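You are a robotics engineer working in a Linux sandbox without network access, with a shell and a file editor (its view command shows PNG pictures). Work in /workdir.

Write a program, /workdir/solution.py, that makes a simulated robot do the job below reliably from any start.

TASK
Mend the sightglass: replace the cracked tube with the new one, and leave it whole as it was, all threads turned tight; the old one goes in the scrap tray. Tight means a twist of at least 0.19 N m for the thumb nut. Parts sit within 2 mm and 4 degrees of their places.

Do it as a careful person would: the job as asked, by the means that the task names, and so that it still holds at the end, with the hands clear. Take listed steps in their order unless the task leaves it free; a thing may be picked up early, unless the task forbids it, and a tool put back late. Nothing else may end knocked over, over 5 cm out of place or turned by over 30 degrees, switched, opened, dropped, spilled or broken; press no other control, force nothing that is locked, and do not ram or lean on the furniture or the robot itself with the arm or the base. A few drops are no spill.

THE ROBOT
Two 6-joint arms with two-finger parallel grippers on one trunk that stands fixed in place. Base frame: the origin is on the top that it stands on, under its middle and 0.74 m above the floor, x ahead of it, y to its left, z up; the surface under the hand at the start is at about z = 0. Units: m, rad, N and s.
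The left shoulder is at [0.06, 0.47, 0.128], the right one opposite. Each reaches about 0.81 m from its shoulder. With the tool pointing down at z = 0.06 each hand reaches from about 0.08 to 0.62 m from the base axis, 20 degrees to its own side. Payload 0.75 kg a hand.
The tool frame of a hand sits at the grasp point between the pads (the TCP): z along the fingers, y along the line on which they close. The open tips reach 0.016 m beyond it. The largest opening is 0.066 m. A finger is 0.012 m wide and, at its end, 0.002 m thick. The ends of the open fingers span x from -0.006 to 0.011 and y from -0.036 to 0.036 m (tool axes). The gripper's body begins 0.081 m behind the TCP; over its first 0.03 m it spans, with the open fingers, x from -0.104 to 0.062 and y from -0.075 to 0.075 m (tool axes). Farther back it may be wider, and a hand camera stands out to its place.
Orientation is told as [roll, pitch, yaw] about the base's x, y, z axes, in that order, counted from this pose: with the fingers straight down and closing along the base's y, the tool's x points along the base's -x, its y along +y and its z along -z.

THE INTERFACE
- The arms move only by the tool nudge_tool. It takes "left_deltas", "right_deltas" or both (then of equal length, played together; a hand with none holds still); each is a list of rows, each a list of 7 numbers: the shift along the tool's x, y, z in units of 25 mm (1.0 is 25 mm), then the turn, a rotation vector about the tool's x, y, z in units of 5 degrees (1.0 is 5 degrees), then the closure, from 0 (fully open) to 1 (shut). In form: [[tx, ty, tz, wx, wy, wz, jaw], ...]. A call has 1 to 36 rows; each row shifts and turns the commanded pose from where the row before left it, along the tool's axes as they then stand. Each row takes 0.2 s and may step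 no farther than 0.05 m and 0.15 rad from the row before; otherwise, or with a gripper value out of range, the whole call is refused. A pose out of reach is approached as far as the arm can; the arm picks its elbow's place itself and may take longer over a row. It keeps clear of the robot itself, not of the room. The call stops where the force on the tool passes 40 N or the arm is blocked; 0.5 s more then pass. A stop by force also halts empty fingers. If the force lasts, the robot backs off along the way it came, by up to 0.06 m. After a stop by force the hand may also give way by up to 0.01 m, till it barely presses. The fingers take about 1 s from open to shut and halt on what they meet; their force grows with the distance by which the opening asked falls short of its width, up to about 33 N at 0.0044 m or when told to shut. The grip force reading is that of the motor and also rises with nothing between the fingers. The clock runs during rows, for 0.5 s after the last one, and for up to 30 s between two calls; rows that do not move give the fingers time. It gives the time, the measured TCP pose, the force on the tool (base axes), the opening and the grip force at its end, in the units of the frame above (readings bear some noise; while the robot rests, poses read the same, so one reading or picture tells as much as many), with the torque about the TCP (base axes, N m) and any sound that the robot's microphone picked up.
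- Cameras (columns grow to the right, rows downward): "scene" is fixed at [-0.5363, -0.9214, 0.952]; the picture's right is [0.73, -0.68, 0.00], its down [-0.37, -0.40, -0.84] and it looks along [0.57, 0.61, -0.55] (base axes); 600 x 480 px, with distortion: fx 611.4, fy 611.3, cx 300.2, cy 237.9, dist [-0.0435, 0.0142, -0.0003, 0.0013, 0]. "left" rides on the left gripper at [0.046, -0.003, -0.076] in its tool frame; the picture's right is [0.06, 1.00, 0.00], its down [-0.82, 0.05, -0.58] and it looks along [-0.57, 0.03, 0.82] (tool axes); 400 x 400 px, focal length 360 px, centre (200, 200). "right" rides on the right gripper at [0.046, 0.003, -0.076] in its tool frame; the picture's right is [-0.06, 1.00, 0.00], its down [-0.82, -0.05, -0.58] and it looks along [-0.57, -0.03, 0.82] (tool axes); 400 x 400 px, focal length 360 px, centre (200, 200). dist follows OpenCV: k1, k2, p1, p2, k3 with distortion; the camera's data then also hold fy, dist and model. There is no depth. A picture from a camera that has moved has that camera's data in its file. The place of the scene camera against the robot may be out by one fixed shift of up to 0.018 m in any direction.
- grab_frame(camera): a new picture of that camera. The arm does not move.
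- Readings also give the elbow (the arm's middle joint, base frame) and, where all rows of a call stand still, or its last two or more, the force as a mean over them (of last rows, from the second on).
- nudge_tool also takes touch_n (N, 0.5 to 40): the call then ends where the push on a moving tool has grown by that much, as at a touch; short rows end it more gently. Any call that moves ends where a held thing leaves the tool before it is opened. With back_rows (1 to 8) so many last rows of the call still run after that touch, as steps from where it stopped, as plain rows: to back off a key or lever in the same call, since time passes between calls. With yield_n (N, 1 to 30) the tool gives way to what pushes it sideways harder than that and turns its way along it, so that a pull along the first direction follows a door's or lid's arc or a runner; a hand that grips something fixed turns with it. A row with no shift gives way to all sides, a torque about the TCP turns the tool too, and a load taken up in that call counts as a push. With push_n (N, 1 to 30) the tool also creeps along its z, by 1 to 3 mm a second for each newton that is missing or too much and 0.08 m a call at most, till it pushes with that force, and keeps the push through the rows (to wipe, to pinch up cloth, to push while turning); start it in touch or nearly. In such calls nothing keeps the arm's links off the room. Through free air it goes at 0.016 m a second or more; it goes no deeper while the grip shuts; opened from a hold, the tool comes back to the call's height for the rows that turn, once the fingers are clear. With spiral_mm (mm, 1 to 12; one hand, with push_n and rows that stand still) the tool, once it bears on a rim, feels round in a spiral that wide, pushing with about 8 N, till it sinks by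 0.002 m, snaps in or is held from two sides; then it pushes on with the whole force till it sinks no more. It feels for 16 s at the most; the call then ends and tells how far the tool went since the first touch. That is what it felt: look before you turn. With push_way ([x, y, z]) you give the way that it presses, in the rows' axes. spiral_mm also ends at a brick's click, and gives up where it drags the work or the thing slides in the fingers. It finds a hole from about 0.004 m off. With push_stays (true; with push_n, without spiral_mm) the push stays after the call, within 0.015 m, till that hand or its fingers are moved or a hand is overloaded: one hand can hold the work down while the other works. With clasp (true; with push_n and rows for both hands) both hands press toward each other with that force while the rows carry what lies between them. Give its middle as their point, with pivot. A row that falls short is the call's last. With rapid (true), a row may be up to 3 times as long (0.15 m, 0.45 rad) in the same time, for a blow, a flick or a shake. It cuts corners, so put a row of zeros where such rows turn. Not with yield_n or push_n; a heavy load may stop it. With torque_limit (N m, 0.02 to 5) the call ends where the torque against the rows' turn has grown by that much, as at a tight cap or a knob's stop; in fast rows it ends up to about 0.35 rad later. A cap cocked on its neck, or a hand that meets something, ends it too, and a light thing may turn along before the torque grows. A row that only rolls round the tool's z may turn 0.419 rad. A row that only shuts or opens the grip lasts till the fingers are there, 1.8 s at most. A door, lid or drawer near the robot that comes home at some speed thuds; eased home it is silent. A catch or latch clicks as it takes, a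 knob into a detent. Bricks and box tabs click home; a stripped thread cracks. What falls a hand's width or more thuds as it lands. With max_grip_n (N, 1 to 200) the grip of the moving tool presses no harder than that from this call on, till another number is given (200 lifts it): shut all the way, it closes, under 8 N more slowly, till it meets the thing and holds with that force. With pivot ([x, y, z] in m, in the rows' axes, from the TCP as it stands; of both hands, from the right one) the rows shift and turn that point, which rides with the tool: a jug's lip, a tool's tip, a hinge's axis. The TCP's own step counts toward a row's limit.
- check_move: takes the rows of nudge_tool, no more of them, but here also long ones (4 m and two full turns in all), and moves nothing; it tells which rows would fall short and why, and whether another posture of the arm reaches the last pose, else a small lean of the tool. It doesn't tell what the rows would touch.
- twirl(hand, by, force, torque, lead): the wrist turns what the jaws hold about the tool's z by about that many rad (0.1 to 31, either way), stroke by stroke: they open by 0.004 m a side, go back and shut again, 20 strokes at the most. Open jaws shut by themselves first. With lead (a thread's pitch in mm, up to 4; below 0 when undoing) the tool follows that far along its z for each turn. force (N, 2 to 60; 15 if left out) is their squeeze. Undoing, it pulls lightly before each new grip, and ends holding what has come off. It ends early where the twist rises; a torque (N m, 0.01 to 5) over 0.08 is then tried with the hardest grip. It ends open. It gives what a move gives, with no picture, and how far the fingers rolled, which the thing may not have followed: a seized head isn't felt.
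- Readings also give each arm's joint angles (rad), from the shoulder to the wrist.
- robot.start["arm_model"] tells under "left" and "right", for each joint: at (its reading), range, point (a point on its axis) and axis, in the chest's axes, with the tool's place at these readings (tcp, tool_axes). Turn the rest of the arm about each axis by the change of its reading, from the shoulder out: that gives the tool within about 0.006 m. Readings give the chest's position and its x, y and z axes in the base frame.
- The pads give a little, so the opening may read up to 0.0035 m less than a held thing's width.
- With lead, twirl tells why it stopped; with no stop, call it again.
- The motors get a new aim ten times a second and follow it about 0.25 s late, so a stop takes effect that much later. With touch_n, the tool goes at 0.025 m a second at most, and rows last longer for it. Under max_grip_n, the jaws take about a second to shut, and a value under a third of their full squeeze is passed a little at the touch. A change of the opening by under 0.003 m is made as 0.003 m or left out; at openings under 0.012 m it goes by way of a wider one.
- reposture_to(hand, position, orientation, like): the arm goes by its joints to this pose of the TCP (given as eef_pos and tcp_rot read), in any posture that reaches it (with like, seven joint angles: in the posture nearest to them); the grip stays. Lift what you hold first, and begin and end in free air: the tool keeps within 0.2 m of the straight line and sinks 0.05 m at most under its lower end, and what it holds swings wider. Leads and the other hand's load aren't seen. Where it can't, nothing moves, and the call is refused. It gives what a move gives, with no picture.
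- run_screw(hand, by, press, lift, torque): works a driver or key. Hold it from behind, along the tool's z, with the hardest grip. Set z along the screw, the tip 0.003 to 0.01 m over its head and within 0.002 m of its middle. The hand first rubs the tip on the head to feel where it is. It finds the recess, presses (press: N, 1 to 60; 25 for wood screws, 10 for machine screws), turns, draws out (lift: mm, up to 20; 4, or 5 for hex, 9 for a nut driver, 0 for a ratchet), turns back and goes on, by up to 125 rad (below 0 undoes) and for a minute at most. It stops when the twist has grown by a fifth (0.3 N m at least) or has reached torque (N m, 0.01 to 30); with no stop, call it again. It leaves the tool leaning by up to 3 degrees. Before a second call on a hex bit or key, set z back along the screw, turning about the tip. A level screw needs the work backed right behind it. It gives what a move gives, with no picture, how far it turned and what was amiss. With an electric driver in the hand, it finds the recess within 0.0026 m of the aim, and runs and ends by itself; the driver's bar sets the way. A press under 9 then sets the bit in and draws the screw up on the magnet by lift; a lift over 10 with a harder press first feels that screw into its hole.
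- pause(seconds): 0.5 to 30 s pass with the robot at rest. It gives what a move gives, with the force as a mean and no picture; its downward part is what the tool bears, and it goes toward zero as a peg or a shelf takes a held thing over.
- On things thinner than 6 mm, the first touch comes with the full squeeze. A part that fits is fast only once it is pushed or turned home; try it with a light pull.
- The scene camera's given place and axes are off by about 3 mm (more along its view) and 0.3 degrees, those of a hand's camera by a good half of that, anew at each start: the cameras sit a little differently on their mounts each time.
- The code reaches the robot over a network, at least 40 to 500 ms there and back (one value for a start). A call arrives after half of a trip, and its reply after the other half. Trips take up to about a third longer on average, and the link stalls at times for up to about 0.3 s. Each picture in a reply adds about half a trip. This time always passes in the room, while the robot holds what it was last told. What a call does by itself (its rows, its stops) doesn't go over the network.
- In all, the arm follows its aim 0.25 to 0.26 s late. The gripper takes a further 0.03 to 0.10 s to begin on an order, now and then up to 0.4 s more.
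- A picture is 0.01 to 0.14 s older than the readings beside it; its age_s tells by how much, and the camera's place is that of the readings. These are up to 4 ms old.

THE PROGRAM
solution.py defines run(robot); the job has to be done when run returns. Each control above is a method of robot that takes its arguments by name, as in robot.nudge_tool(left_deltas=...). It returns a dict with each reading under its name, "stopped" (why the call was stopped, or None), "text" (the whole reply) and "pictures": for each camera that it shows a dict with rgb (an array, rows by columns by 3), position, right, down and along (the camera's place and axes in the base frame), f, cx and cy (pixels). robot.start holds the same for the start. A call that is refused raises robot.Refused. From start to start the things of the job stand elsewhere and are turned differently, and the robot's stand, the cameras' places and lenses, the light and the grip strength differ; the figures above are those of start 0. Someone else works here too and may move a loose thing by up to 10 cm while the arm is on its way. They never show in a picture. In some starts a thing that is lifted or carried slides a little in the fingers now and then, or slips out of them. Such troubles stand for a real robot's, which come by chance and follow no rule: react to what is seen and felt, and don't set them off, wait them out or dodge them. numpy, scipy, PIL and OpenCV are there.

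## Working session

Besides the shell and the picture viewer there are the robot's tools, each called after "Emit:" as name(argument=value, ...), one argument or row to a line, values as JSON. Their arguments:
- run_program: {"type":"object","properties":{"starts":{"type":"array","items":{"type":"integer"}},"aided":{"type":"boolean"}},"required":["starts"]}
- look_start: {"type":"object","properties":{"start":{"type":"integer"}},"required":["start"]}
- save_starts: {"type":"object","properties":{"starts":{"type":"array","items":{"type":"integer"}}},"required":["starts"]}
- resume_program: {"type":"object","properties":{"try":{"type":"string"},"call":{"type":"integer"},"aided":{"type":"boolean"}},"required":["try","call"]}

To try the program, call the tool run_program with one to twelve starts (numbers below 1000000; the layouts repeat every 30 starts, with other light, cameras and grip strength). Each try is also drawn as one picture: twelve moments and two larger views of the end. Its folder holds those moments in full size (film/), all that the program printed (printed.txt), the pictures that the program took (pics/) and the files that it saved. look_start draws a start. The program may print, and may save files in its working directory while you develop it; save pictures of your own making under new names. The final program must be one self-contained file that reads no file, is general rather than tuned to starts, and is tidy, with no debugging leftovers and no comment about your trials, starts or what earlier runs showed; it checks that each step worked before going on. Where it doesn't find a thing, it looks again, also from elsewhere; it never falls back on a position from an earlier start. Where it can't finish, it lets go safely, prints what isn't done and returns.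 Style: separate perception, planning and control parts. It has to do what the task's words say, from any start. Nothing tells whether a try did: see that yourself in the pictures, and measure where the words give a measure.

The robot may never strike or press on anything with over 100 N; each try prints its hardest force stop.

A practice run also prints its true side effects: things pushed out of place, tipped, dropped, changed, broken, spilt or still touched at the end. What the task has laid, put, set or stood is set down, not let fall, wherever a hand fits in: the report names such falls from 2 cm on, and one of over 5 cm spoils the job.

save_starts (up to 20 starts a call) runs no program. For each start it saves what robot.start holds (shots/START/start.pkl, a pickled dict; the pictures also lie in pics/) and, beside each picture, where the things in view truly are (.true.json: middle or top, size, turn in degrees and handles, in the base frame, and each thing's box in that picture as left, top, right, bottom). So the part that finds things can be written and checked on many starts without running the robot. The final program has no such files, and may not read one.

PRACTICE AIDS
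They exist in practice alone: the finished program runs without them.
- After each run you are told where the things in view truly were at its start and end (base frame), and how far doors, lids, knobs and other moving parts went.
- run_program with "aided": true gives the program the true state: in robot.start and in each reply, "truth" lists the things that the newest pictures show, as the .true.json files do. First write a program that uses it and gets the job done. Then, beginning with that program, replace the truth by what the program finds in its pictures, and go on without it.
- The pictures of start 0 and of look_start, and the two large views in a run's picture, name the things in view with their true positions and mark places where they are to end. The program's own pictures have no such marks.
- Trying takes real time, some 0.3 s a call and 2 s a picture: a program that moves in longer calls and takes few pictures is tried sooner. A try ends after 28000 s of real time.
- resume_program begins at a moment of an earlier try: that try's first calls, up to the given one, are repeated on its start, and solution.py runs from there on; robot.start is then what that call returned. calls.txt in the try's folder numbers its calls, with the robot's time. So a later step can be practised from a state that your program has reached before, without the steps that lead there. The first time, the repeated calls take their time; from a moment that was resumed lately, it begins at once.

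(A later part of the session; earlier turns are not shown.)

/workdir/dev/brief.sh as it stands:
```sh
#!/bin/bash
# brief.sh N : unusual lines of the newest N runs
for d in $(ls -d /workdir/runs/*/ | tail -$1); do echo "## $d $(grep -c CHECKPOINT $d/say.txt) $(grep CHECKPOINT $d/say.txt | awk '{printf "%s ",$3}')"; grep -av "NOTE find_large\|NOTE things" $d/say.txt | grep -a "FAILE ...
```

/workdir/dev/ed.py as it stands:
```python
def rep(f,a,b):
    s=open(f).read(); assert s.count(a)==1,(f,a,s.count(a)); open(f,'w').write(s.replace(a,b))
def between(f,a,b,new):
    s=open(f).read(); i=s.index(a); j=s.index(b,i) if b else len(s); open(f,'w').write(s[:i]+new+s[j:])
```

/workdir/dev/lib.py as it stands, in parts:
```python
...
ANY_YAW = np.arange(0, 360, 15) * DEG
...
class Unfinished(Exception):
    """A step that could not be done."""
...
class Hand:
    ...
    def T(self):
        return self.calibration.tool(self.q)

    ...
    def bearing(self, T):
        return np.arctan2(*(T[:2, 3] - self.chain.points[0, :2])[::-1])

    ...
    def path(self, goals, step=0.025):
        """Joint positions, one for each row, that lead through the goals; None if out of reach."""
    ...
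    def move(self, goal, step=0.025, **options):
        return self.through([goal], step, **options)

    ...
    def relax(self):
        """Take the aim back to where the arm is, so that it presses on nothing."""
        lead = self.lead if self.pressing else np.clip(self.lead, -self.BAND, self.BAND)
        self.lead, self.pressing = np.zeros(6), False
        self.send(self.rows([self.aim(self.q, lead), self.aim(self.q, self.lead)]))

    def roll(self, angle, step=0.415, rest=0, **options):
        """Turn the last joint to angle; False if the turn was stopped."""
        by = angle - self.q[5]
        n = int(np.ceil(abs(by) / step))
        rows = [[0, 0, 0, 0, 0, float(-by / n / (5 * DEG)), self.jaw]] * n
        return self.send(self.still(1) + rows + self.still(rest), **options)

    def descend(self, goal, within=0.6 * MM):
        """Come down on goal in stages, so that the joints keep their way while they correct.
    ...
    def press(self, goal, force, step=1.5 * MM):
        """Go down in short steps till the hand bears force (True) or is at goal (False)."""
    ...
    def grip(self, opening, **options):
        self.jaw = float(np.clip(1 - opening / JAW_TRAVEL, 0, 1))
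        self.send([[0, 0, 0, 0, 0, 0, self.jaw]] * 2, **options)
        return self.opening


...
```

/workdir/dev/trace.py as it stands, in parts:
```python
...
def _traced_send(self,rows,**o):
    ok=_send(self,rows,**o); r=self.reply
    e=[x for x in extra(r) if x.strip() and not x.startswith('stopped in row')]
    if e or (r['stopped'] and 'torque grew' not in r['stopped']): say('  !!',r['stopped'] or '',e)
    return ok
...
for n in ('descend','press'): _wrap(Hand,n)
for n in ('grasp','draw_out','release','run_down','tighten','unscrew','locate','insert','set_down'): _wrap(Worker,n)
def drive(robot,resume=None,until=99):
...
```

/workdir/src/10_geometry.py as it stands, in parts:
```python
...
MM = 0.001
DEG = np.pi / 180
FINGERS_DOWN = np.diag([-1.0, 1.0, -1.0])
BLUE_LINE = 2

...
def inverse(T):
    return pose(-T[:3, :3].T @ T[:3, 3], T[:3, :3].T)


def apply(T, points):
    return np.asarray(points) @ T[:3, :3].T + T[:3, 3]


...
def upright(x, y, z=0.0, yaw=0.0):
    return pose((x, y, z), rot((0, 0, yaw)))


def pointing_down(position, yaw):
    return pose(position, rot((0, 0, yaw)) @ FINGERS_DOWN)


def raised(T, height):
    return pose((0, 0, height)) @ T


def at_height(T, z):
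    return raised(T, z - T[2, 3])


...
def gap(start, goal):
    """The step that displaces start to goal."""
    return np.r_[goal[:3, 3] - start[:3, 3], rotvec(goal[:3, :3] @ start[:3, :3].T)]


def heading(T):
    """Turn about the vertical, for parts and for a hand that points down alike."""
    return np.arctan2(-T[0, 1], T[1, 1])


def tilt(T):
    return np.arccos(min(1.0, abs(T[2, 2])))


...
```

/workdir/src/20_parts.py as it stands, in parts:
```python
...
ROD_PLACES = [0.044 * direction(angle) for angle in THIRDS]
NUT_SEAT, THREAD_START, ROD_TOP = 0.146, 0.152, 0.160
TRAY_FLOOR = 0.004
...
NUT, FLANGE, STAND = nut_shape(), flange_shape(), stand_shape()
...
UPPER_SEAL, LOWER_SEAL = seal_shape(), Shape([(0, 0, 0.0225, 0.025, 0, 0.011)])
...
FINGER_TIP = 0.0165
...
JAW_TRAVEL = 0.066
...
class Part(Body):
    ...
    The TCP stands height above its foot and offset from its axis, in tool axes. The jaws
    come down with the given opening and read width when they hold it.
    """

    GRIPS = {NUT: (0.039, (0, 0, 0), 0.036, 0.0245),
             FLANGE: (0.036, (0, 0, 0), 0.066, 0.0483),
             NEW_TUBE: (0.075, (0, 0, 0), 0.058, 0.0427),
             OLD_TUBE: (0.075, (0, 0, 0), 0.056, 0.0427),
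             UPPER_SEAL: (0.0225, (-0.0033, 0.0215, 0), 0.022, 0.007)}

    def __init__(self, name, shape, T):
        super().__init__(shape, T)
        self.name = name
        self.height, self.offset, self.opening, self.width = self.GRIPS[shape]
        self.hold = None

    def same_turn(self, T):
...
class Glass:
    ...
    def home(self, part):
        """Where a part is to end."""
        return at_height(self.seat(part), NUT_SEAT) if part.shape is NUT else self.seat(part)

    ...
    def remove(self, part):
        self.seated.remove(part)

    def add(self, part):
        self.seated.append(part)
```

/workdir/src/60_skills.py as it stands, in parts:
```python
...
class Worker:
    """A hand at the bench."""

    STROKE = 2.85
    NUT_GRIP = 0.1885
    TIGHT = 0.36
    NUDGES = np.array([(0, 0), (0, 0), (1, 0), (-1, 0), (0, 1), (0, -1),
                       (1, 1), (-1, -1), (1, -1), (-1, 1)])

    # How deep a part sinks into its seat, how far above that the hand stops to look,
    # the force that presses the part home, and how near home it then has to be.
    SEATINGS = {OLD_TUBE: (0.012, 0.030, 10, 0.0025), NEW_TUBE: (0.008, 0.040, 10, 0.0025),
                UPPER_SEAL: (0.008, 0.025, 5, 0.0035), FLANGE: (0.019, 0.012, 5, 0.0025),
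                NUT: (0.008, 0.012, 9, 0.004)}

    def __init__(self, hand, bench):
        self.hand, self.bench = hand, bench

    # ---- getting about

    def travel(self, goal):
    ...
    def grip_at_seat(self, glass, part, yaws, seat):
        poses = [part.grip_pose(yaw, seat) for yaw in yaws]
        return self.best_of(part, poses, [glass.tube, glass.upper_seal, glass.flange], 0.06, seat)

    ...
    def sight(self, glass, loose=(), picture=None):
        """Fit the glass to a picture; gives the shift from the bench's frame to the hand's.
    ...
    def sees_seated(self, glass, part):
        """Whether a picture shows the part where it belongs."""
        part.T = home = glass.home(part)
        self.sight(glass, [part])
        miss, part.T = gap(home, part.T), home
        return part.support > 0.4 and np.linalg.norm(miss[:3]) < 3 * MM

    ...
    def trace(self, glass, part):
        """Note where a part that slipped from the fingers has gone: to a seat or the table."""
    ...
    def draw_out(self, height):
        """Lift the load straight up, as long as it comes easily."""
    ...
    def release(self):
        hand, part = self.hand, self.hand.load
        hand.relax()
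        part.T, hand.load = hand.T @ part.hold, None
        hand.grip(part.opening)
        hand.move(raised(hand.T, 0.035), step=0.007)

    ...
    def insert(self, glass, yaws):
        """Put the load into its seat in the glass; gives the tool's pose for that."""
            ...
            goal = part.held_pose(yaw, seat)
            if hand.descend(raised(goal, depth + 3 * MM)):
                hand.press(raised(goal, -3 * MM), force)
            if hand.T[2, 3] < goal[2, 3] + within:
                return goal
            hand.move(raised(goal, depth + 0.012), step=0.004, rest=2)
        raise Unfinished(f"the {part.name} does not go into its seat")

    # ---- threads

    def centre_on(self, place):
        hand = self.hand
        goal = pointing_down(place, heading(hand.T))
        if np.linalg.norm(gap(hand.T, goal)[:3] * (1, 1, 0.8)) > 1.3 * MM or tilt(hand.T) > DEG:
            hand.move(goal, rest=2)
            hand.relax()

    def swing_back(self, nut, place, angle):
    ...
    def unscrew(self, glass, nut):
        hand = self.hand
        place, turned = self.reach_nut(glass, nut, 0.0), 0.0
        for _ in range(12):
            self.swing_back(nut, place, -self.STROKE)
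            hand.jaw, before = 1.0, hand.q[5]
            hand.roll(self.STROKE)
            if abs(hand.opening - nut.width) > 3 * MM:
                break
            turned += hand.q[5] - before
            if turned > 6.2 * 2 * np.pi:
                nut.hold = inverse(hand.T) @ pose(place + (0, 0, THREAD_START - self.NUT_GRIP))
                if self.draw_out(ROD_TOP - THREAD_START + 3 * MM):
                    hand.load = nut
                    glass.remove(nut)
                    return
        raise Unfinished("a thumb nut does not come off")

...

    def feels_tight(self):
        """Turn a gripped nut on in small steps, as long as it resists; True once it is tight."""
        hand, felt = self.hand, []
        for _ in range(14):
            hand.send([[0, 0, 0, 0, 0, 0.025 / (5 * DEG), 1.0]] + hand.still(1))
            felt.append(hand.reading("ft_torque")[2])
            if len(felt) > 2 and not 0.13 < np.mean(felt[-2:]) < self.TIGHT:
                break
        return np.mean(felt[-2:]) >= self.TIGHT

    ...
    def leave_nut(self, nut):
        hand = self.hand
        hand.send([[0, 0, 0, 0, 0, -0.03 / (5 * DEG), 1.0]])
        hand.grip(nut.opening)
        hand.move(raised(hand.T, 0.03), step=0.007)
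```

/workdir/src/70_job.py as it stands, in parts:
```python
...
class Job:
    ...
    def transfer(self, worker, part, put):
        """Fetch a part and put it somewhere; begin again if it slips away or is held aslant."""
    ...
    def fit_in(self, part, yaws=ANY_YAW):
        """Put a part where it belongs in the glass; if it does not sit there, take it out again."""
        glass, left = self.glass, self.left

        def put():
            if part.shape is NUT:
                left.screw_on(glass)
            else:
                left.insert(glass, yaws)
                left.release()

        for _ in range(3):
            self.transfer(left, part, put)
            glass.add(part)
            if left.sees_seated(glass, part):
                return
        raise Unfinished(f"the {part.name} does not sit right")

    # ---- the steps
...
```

```bash
cd /workdir; python3 - <<'E'
import sys,re; sys.path.insert(0,'dev')
from ed import *
f='src/20_parts.py'
rep(f,'NUT_SEAT, THREAD_START, ROD_TOP = 0.146, 0.152, 0.160','NUT_SEAT, THREAD_START, ROD_TOP, PITCH = 0.146, 0.152, 0.160, 0.001')
rep(f,'UPPER_SEAL: (0.0225, ','UPPER_SEAL: (0.023, ')
f='src/60_skills.py'
rep(f,'NUT_GRIP = 0.1885','NUT_GRIP = 0.043')
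rep(f,'UPPER_SEAL: (0.008, 0.025, 5, 0.0035)','UPPER_SEAL: (0.008, 0.025, 5, 0.0055)')
between(f,'    def centre_on','    def feels_tight','''    def centre_on(self, nut):
        """Bring the tool over a nut; never too low, where the fingers would meet the flange."""
        hand = self.hand
        for _ in range(4):
            goal = pointing_down(nut.T[:3, 3] + (0, 0, self.NUT_GRIP), heading(hand.T))
            miss = gap(goal, hand.T)[:3] / MM
            if np.hypot(*miss[:2]) < 1.3 and -1.3 < miss[2] < 2.2 and tilt(hand.T) < DEG:
                return
            hand.move(goal, rest=2)
            hand.relax()
        if hand.T[2, 3] < goal[2, 3] - 1.3 * MM:
            hand.move(raised(goal, 3 * MM), rest=2)
            hand.relax()

    def stroke(self, nut, start, by, **options):
        """Let go of a nut, roll back to start, grip it and turn it; gives the turns made."""
        hand = self.hand
        hand.jaw = 1 - nut.opening / JAW_TRAVEL
        if hand.T[2, 3] < nut.T[2, 3] + self.NUT_GRIP - 1.3 * MM:
            self.centre_on(nut)
        hand.roll(start)
        self.centre_on(nut)
        hand.jaw, before = 1.0, hand.q[5]
        hand.roll(np.clip(before + by, -self.STROKE, self.STROKE), **options)
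        turns = (hand.q[5] - before) / TURN if abs(hand.opening - nut.width) < 3 * MM else 0.0
        nut.T = at_height(nut.T, min(nut.T[2, 3] + turns * PITCH, THREAD_START))
        return turns

    def reach_nut(self, glass, nut, roll):
        """Bring the open fingers round a nut on its rod."""
        hand = self.hand
        nut.T, yaw = glass.home(nut), hand.bearing(nut.T) + roll
        hand.jaw = 1 - nut.opening / JAW_TRAVEL
        self.travel(pointing_down(nut.T[:3, 3] + (0, 0, self.NUT_GRIP + 0.03), yaw))
        nut.T = upright(*apply(self.sight(glass), nut.T[:3, 3]))
        hand.descend(pointing_down(nut.T[:3, 3] + (0, 0, self.NUT_GRIP), yaw), within=MM)
        hand.relax()

    def unscrew(self, glass, nut):
        hand, turns = self.hand, 0.0
        self.reach_nut(glass, nut, 0.0)
        for _ in range(12):
            turns += self.stroke(nut, -self.STROKE, TURN)
            if turns > 6.2:
                nut.hold = inverse(hand.T) @ nut.T
                if self.draw_out(ROD_TOP - THREAD_START + 3 * MM):
                    hand.load = nut
                    glass.remove(nut)
                    return
        raise Unfinished("a thumb nut does not come off")

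    def screw_on(self, glass):
        """Set the held nut on its rod and spin it down to just above the flange."""
        hand, nut, turns = self.hand, self.hand.load, 5.6
        nut.T = self.insert(glass, ANY_YAW) @ nut.hold
        hand.load = None
        hand.relax()
        while turns > 0.03:
            turns += self.stroke(nut, self.STROKE, -turns * TURN, torque_limit=0.25)
            if hand.reply["stopped"] or abs(hand.opening - nut.width) > 3 * MM:
                break
        self.leave_nut(nut)

''')
rep(f,'''    # ---- threads
''','''    def press_seal_home(self, glass):
        """Push the upper seal down on the tube with both fingertips."""
        hand, seal = self.hand, glass.upper_seal
        yaw = heading(self.grip_at_seat(glass, glass.tube, glass.rod_yaws, glass.tube.T))
        goal = pointing_down(apply(glass.home(seal), (0, 0, 0.011 + FINGER_TIP)), yaw)
        hand.grip(0.04)
        self.travel(raised(goal, 0.025))
        goal = self.sight(glass, [seal]) @ goal
        if hand.descend(raised(goal, 0.008), within=MM):
            hand.press(raised(goal, -2 * MM), 6)
        hand.move(raised(goal, 0.03), step=0.007)

    # ---- threads
''')
rep('src/10_geometry.py','DEG = np.pi / 180\n','DEG = np.pi / 180\nTURN = 2 * np.pi\n')
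f='src/70_job.py'
between(f,'        def put():\n            if part.shape is NUT','        raise Unfinished(f"the {part.name} does not sit right")','''        def put():
            if part.shape is NUT:
                return left.screw_on(glass)
            left.insert(glass, yaws)
            left.release()

        for _ in range(3):
            self.transfer(left, part, put)
            glass.add(part)
            if part.shape is UPPER_SEAL and part.T[2, 3] > glass.home(part)[2, 3] + 2.5 * MM:
                left.press_seal_home(glass)
            if left.sees_seated(glass, part):
                return
''')
f='dev/trace.py'
rep(f,"'run_down',","'screw_on','press_seal_home',")
rep(f,"if x.strip() and not x.startswith('stopped in row')]","if x.strip() and not x.startswith(('stopped in row','stops so far'))]")
E
sed -i 's/2 \* np.pi/TURN/g' src/10_geometry.py src/30_perception.py; sed -i 's/^TURN = TURN/TURN = 2 * np.pi/' src/10_geometry.py; grep -n "TURN" src/10_geometry.py src/30_perception.py; grep -n "def tighten" -A16 src/60_skills.py
echo "def run(robot): drive(robot,('048_start164',357))" > /tmp/r2.py; ./build.sh dev/trace.py /tmp/r2.py
```

```text
src/10_geometry.py:14:TURN = 2 * np.pi
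src/10_geometry.py:83:def wrapped(angle, period=TURN):
src/10_geometry.py:141:            a = np.linspace(0, TURN, max(16, int(TURN * r / step)), endpoint=False)
src/30_perception.py:203:        maps = [soften(power, np.maximum(0, np.cos(angle - TURN * k / self.BINS)) ** 8)
src/30_perception.py:210:        layer = np.round(angle / (TURN) * self.BINS).astype(int) % self.BINS
394:    def tighten(self, glass, nut, angle):
395-        """Give a nut at most this much more of a turn; True if it was tight already."""
396-        hand = self.hand
397-        self.reach_nut(glass, nut, angle / 2)
398-        hand.grip(0)
399-        start = hand.q[5]
400-        tight = self.feels_tight()
401-        if not tight and not hand.roll(start - angle, 0.1, torque_limit=0.2):
402-            tight = self.feels_tight()
403-        turned = start - hand.q[5]
404-        self.leave_nut(nut)
405-        return tight and turned < 15 * DEG
406-
407-    def leave_nut(self, nut):
408-        hand = self.hand
409-        hand.send([[0, 0, 0, 0, 0, -0.03 / (5 * DEG), 1.0]])
410-        hand.grip(nut.opening)
```

Emit:
resume_program(
  try="048_start164",
  call=357,
  aided=true,
)

```text
start 164: the program ran to its end; ended at 1328 s after 469 calls; force stops 0; side effects: none; picture: runs/049_start164/film.png
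truly, at the start (base frame, m): rubber seal middle [0.17, 0.11, 0.063], turned -90.0 degrees; new tube middle [0.132, 0.231, 0.038], turned -91.0 degrees; top flange middle [0.17, 0.11, 0.152], turned -90.0 degrees; thumb nut middle [0.214, 0.11, 0.164], turned -90.0 degrees; thumb nut middle [0.148, 0.148, 0.164], turned -90.0 degrees; thumb nut middle [0.148, 0.072, 0.164], turned -90.0 degrees; cracked tube middle [0.17, 0.11, 0.099], turned -90.0 degrees; scrap tray top [0.3, -0.199, 0.004], turned -69.0 degrees; leaflet middle [0.435, 0.189, 0.133], turned -83.0 degrees; scrap tray middle [0.3, -0.199, 0.02], turned -69.0 degrees
truly, at the end (base frame, m): rubber seal middle [0.17, 0.11, 0.063], turned -88.0 degrees; new tube middle [0.17, 0.11, 0.099], turned -165.0 degrees; rubber seal middle [0.17, 0.11, 0.134], turned -121.0 degrees; top flange middle [0.17, 0.109, 0.152], turned -90.0 degrees; thumb nut middle [0.214, 0.11, 0.164], turned -49.0 degrees; thumb nut middle [0.148, 0.148, 0.164], turned -28.0 degrees; thumb nut middle [0.148, 0.072, 0.164], turned -53.0 degrees; cracked tube middle [0.299, -0.201, 0.042], turned -105.0 degrees; scrap tray top [0.3, -0.199, 0.004], turned -69.0 degrees; leaflet middle [0.435, 0.189, 0.133], turned -83.0 degrees; scrap tray middle [0.3, -0.199, 0.02], turned -69.0 degrees
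```

```bash
cd /workdir; d=$(ls -d runs/*/ | tail -1); grep -av "fit \|felt" $d/say.txt | head -24 | cut -c1-200; dev/brief.sh 1
```

```text
[357] ===== put_seal_on
[361] locate ['upper seal'] True t605 p [200.93 317.47 112.77] yaw30  w65.4 Fz1 Tz0.00 TRUE [0.208, 0.297] foot 0.0 tilt 180
[366] descend  True t615 p [201.19 321.25  21.99] yaw30 miss [ 0.39  0.11  0.13 -0.02 -0.02 -0.1 ] w21.6 Fz6 Tz-0.05 
[367] grasp ['upper seal'] True t616 p [200.94 321.38  21.53] yaw30  w6.9 Fz10 Tz-0.01 TRUE [0.207, 0.297] foot 0.0 tilt 179
[372]   hold upper seal [-0.51  0.25 -1.07  0.41 -0.11  0.  ] 
[381] descend  True t636 p [183.67 130.64 163.29] yaw-30 miss [-0.03 -0.78  0.45 -0.14 -0.03 -0.12] w6.9 Fz-5 Tz0.01 TRUE [0.17, 0.109] foot 0.141 tilt 179
[390] press  True t647 p [184.1  130.87 152.66] yaw-30 miss [ 0.4  -0.55  3.82 -0.14  0.12 -0.05] w6.9 Fz11 Tz-0.04 TRUE [0.17, 0.109] foot 0.131 tilt 179
[390] insert   t647 p [184.1  130.87 152.66] yaw-30  w6.9 Fz11 Tz-0.04 TRUE [0.17, 0.109] foot 0.131 tilt 179
[393] release   t650 p [182.96 130.76 187.05] yaw-30  w21.9 Fz-6 Tz0.00 
[394]  seated upper seal True 0.80 TRUE [0.17, 0.11] foot 0.129 tilt 180
[394] CHECKPOINT 394 put_seal_on
[394] ===== put_flange_on
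[398] locate ['top flange'] True t654 p [  0.69 228.45 113.07] yaw-15  w65.9 Fz1 Tz0.02 TRUE [-0.003, 0.225] foot 0.0 tilt 0
[403] descend  True t664 p [ -0.45 230.41  33.33] yaw-15 miss [ 0.39  0.29 -0.92  0.18  0.27 -0.03] w65.9 Fz5 Tz-0.02 
[404] grasp ['top flange'] True t665 p [ -0.24 230.71  32.52] yaw-15  w47.5 Fz7 Tz-0.01 TRUE [-0.003, 0.225] foot 0.0 tilt 0
[409]   hold top flange [-1.05  0.09  0.14  0.01 -0.1   0.05] 
[412] descend  True t677 p [170.06 114.17 191.3 ] yaw0 miss [-0.14 -0.38 -0.93 -0.1   0.18 -0.21] w47.5 Fz-9 Tz-0.03 TRUE [0.17, 0.109] foot 0.157 tilt 0
[428] press  True t696 p [170.78 113.79 169.96] yaw1 miss [ 0.58 -0.77  2.73 -0.41 -0.13  0.02] w47.5 Fz16 Tz-0.02 TRUE [0.17, 0.109] foot 0.136 tilt 0
[428] insert   t696 p [170.78 113.79 169.96] yaw1  w47.5 Fz16 Tz-0.02 TRUE [0.17, 0.109] foot 0.136 tilt 0
[431] release   t699 p [170.59 114.32 206.6 ] yaw1  w65.9 Fz-6 Tz0.02 
[432]  seated top flange True 0.79 TRUE [0.17, 0.109] foot 0.136 tilt 0
[432] CHECKPOINT 432 put_flange_on
[432] ===== put_nuts_on
[436] locate ['thumb nut'] True t705 p [-99.53 284.58 112.86] yaw-60  w65.9 Fz-0 Tz0.03 TRUE [-0.106, 0.284] foot 0.0 tilt 0
## /workdir/runs/049_start164/ 5 394 432 610 771 826 
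```

```bash
cd /workdir && wc -l src/*.py dev/*.py && cat build.sh && cat dev/brief.sh
```

```text
   193 src/10_geometry.py
   177 src/20_parts.py
   258 src/30_perception.py
   181 src/35_finding.py
   135 src/40_planning.py
   368 src/50_arm.py
   411 src/60_skills.py
   272 src/70_job.py
    12 dev/baremap.py
    66 dev/base.py
    46 dev/bundle.py
    14 dev/cases.py
    69 dev/devtools.py
     4 dev/ed.py
    31 dev/exp1.py
    29 dev/exp2.py
    21 dev/exp3.py
    40 dev/exp4.py
    27 dev/exp5.py
    18 dev/exp6.py
    19 dev/exp7.py
    11 dev/exp8.py
    18 dev/exp9.py
    44 dev/expbase.py
    21 dev/holds.py
    12 dev/layouts.py
  2064 dev/lib.py
    26 dev/model0.py
    11 dev/mont.py
    14 dev/nutz.py
    34 dev/off.py
    15 dev/plot.py
    27 dev/pre224.py
    19 dev/relay.py
    30 dev/slides.py
     9 dev/t1.py
    17 dev/t2.py
    20 dev/t3.py
    12 dev/t4.py
    49 dev/t5.py
    14 dev/tight.py
    91 dev/trace.py
     4 dev/verdict.py
   131 dev/vis0.py
  5084 total
#!/bin/bash
cd /workdir; if [ -z "$1" ]; then cat src/*.py > solution.py; else cat src/*.py dev/devtools.py "$@" > solution.py; fi; cat src/*.py dev/devtools.py > dev/lib.py; python3 -m py_compile solution.py
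#!/bin/bash
# brief.sh N : unusual lines of the newest N runs
for d in $(ls -d /workdir/runs/*/ | tail -$1); do echo "## $d $(grep -c CHECKPOINT $d/say.txt) $(grep CHECKPOINT $d/say.txt | awk '{printf "%s ",$3}')"; grep -av "NOTE find_large\|NOTE things" $d/say.txt | grep -a "FAILED\|!!\|NOTE\|grasp.*False\|locate.*False\|draw_out.*False" | cut -c1-${2:-220} | head -${3:-8}; done
```

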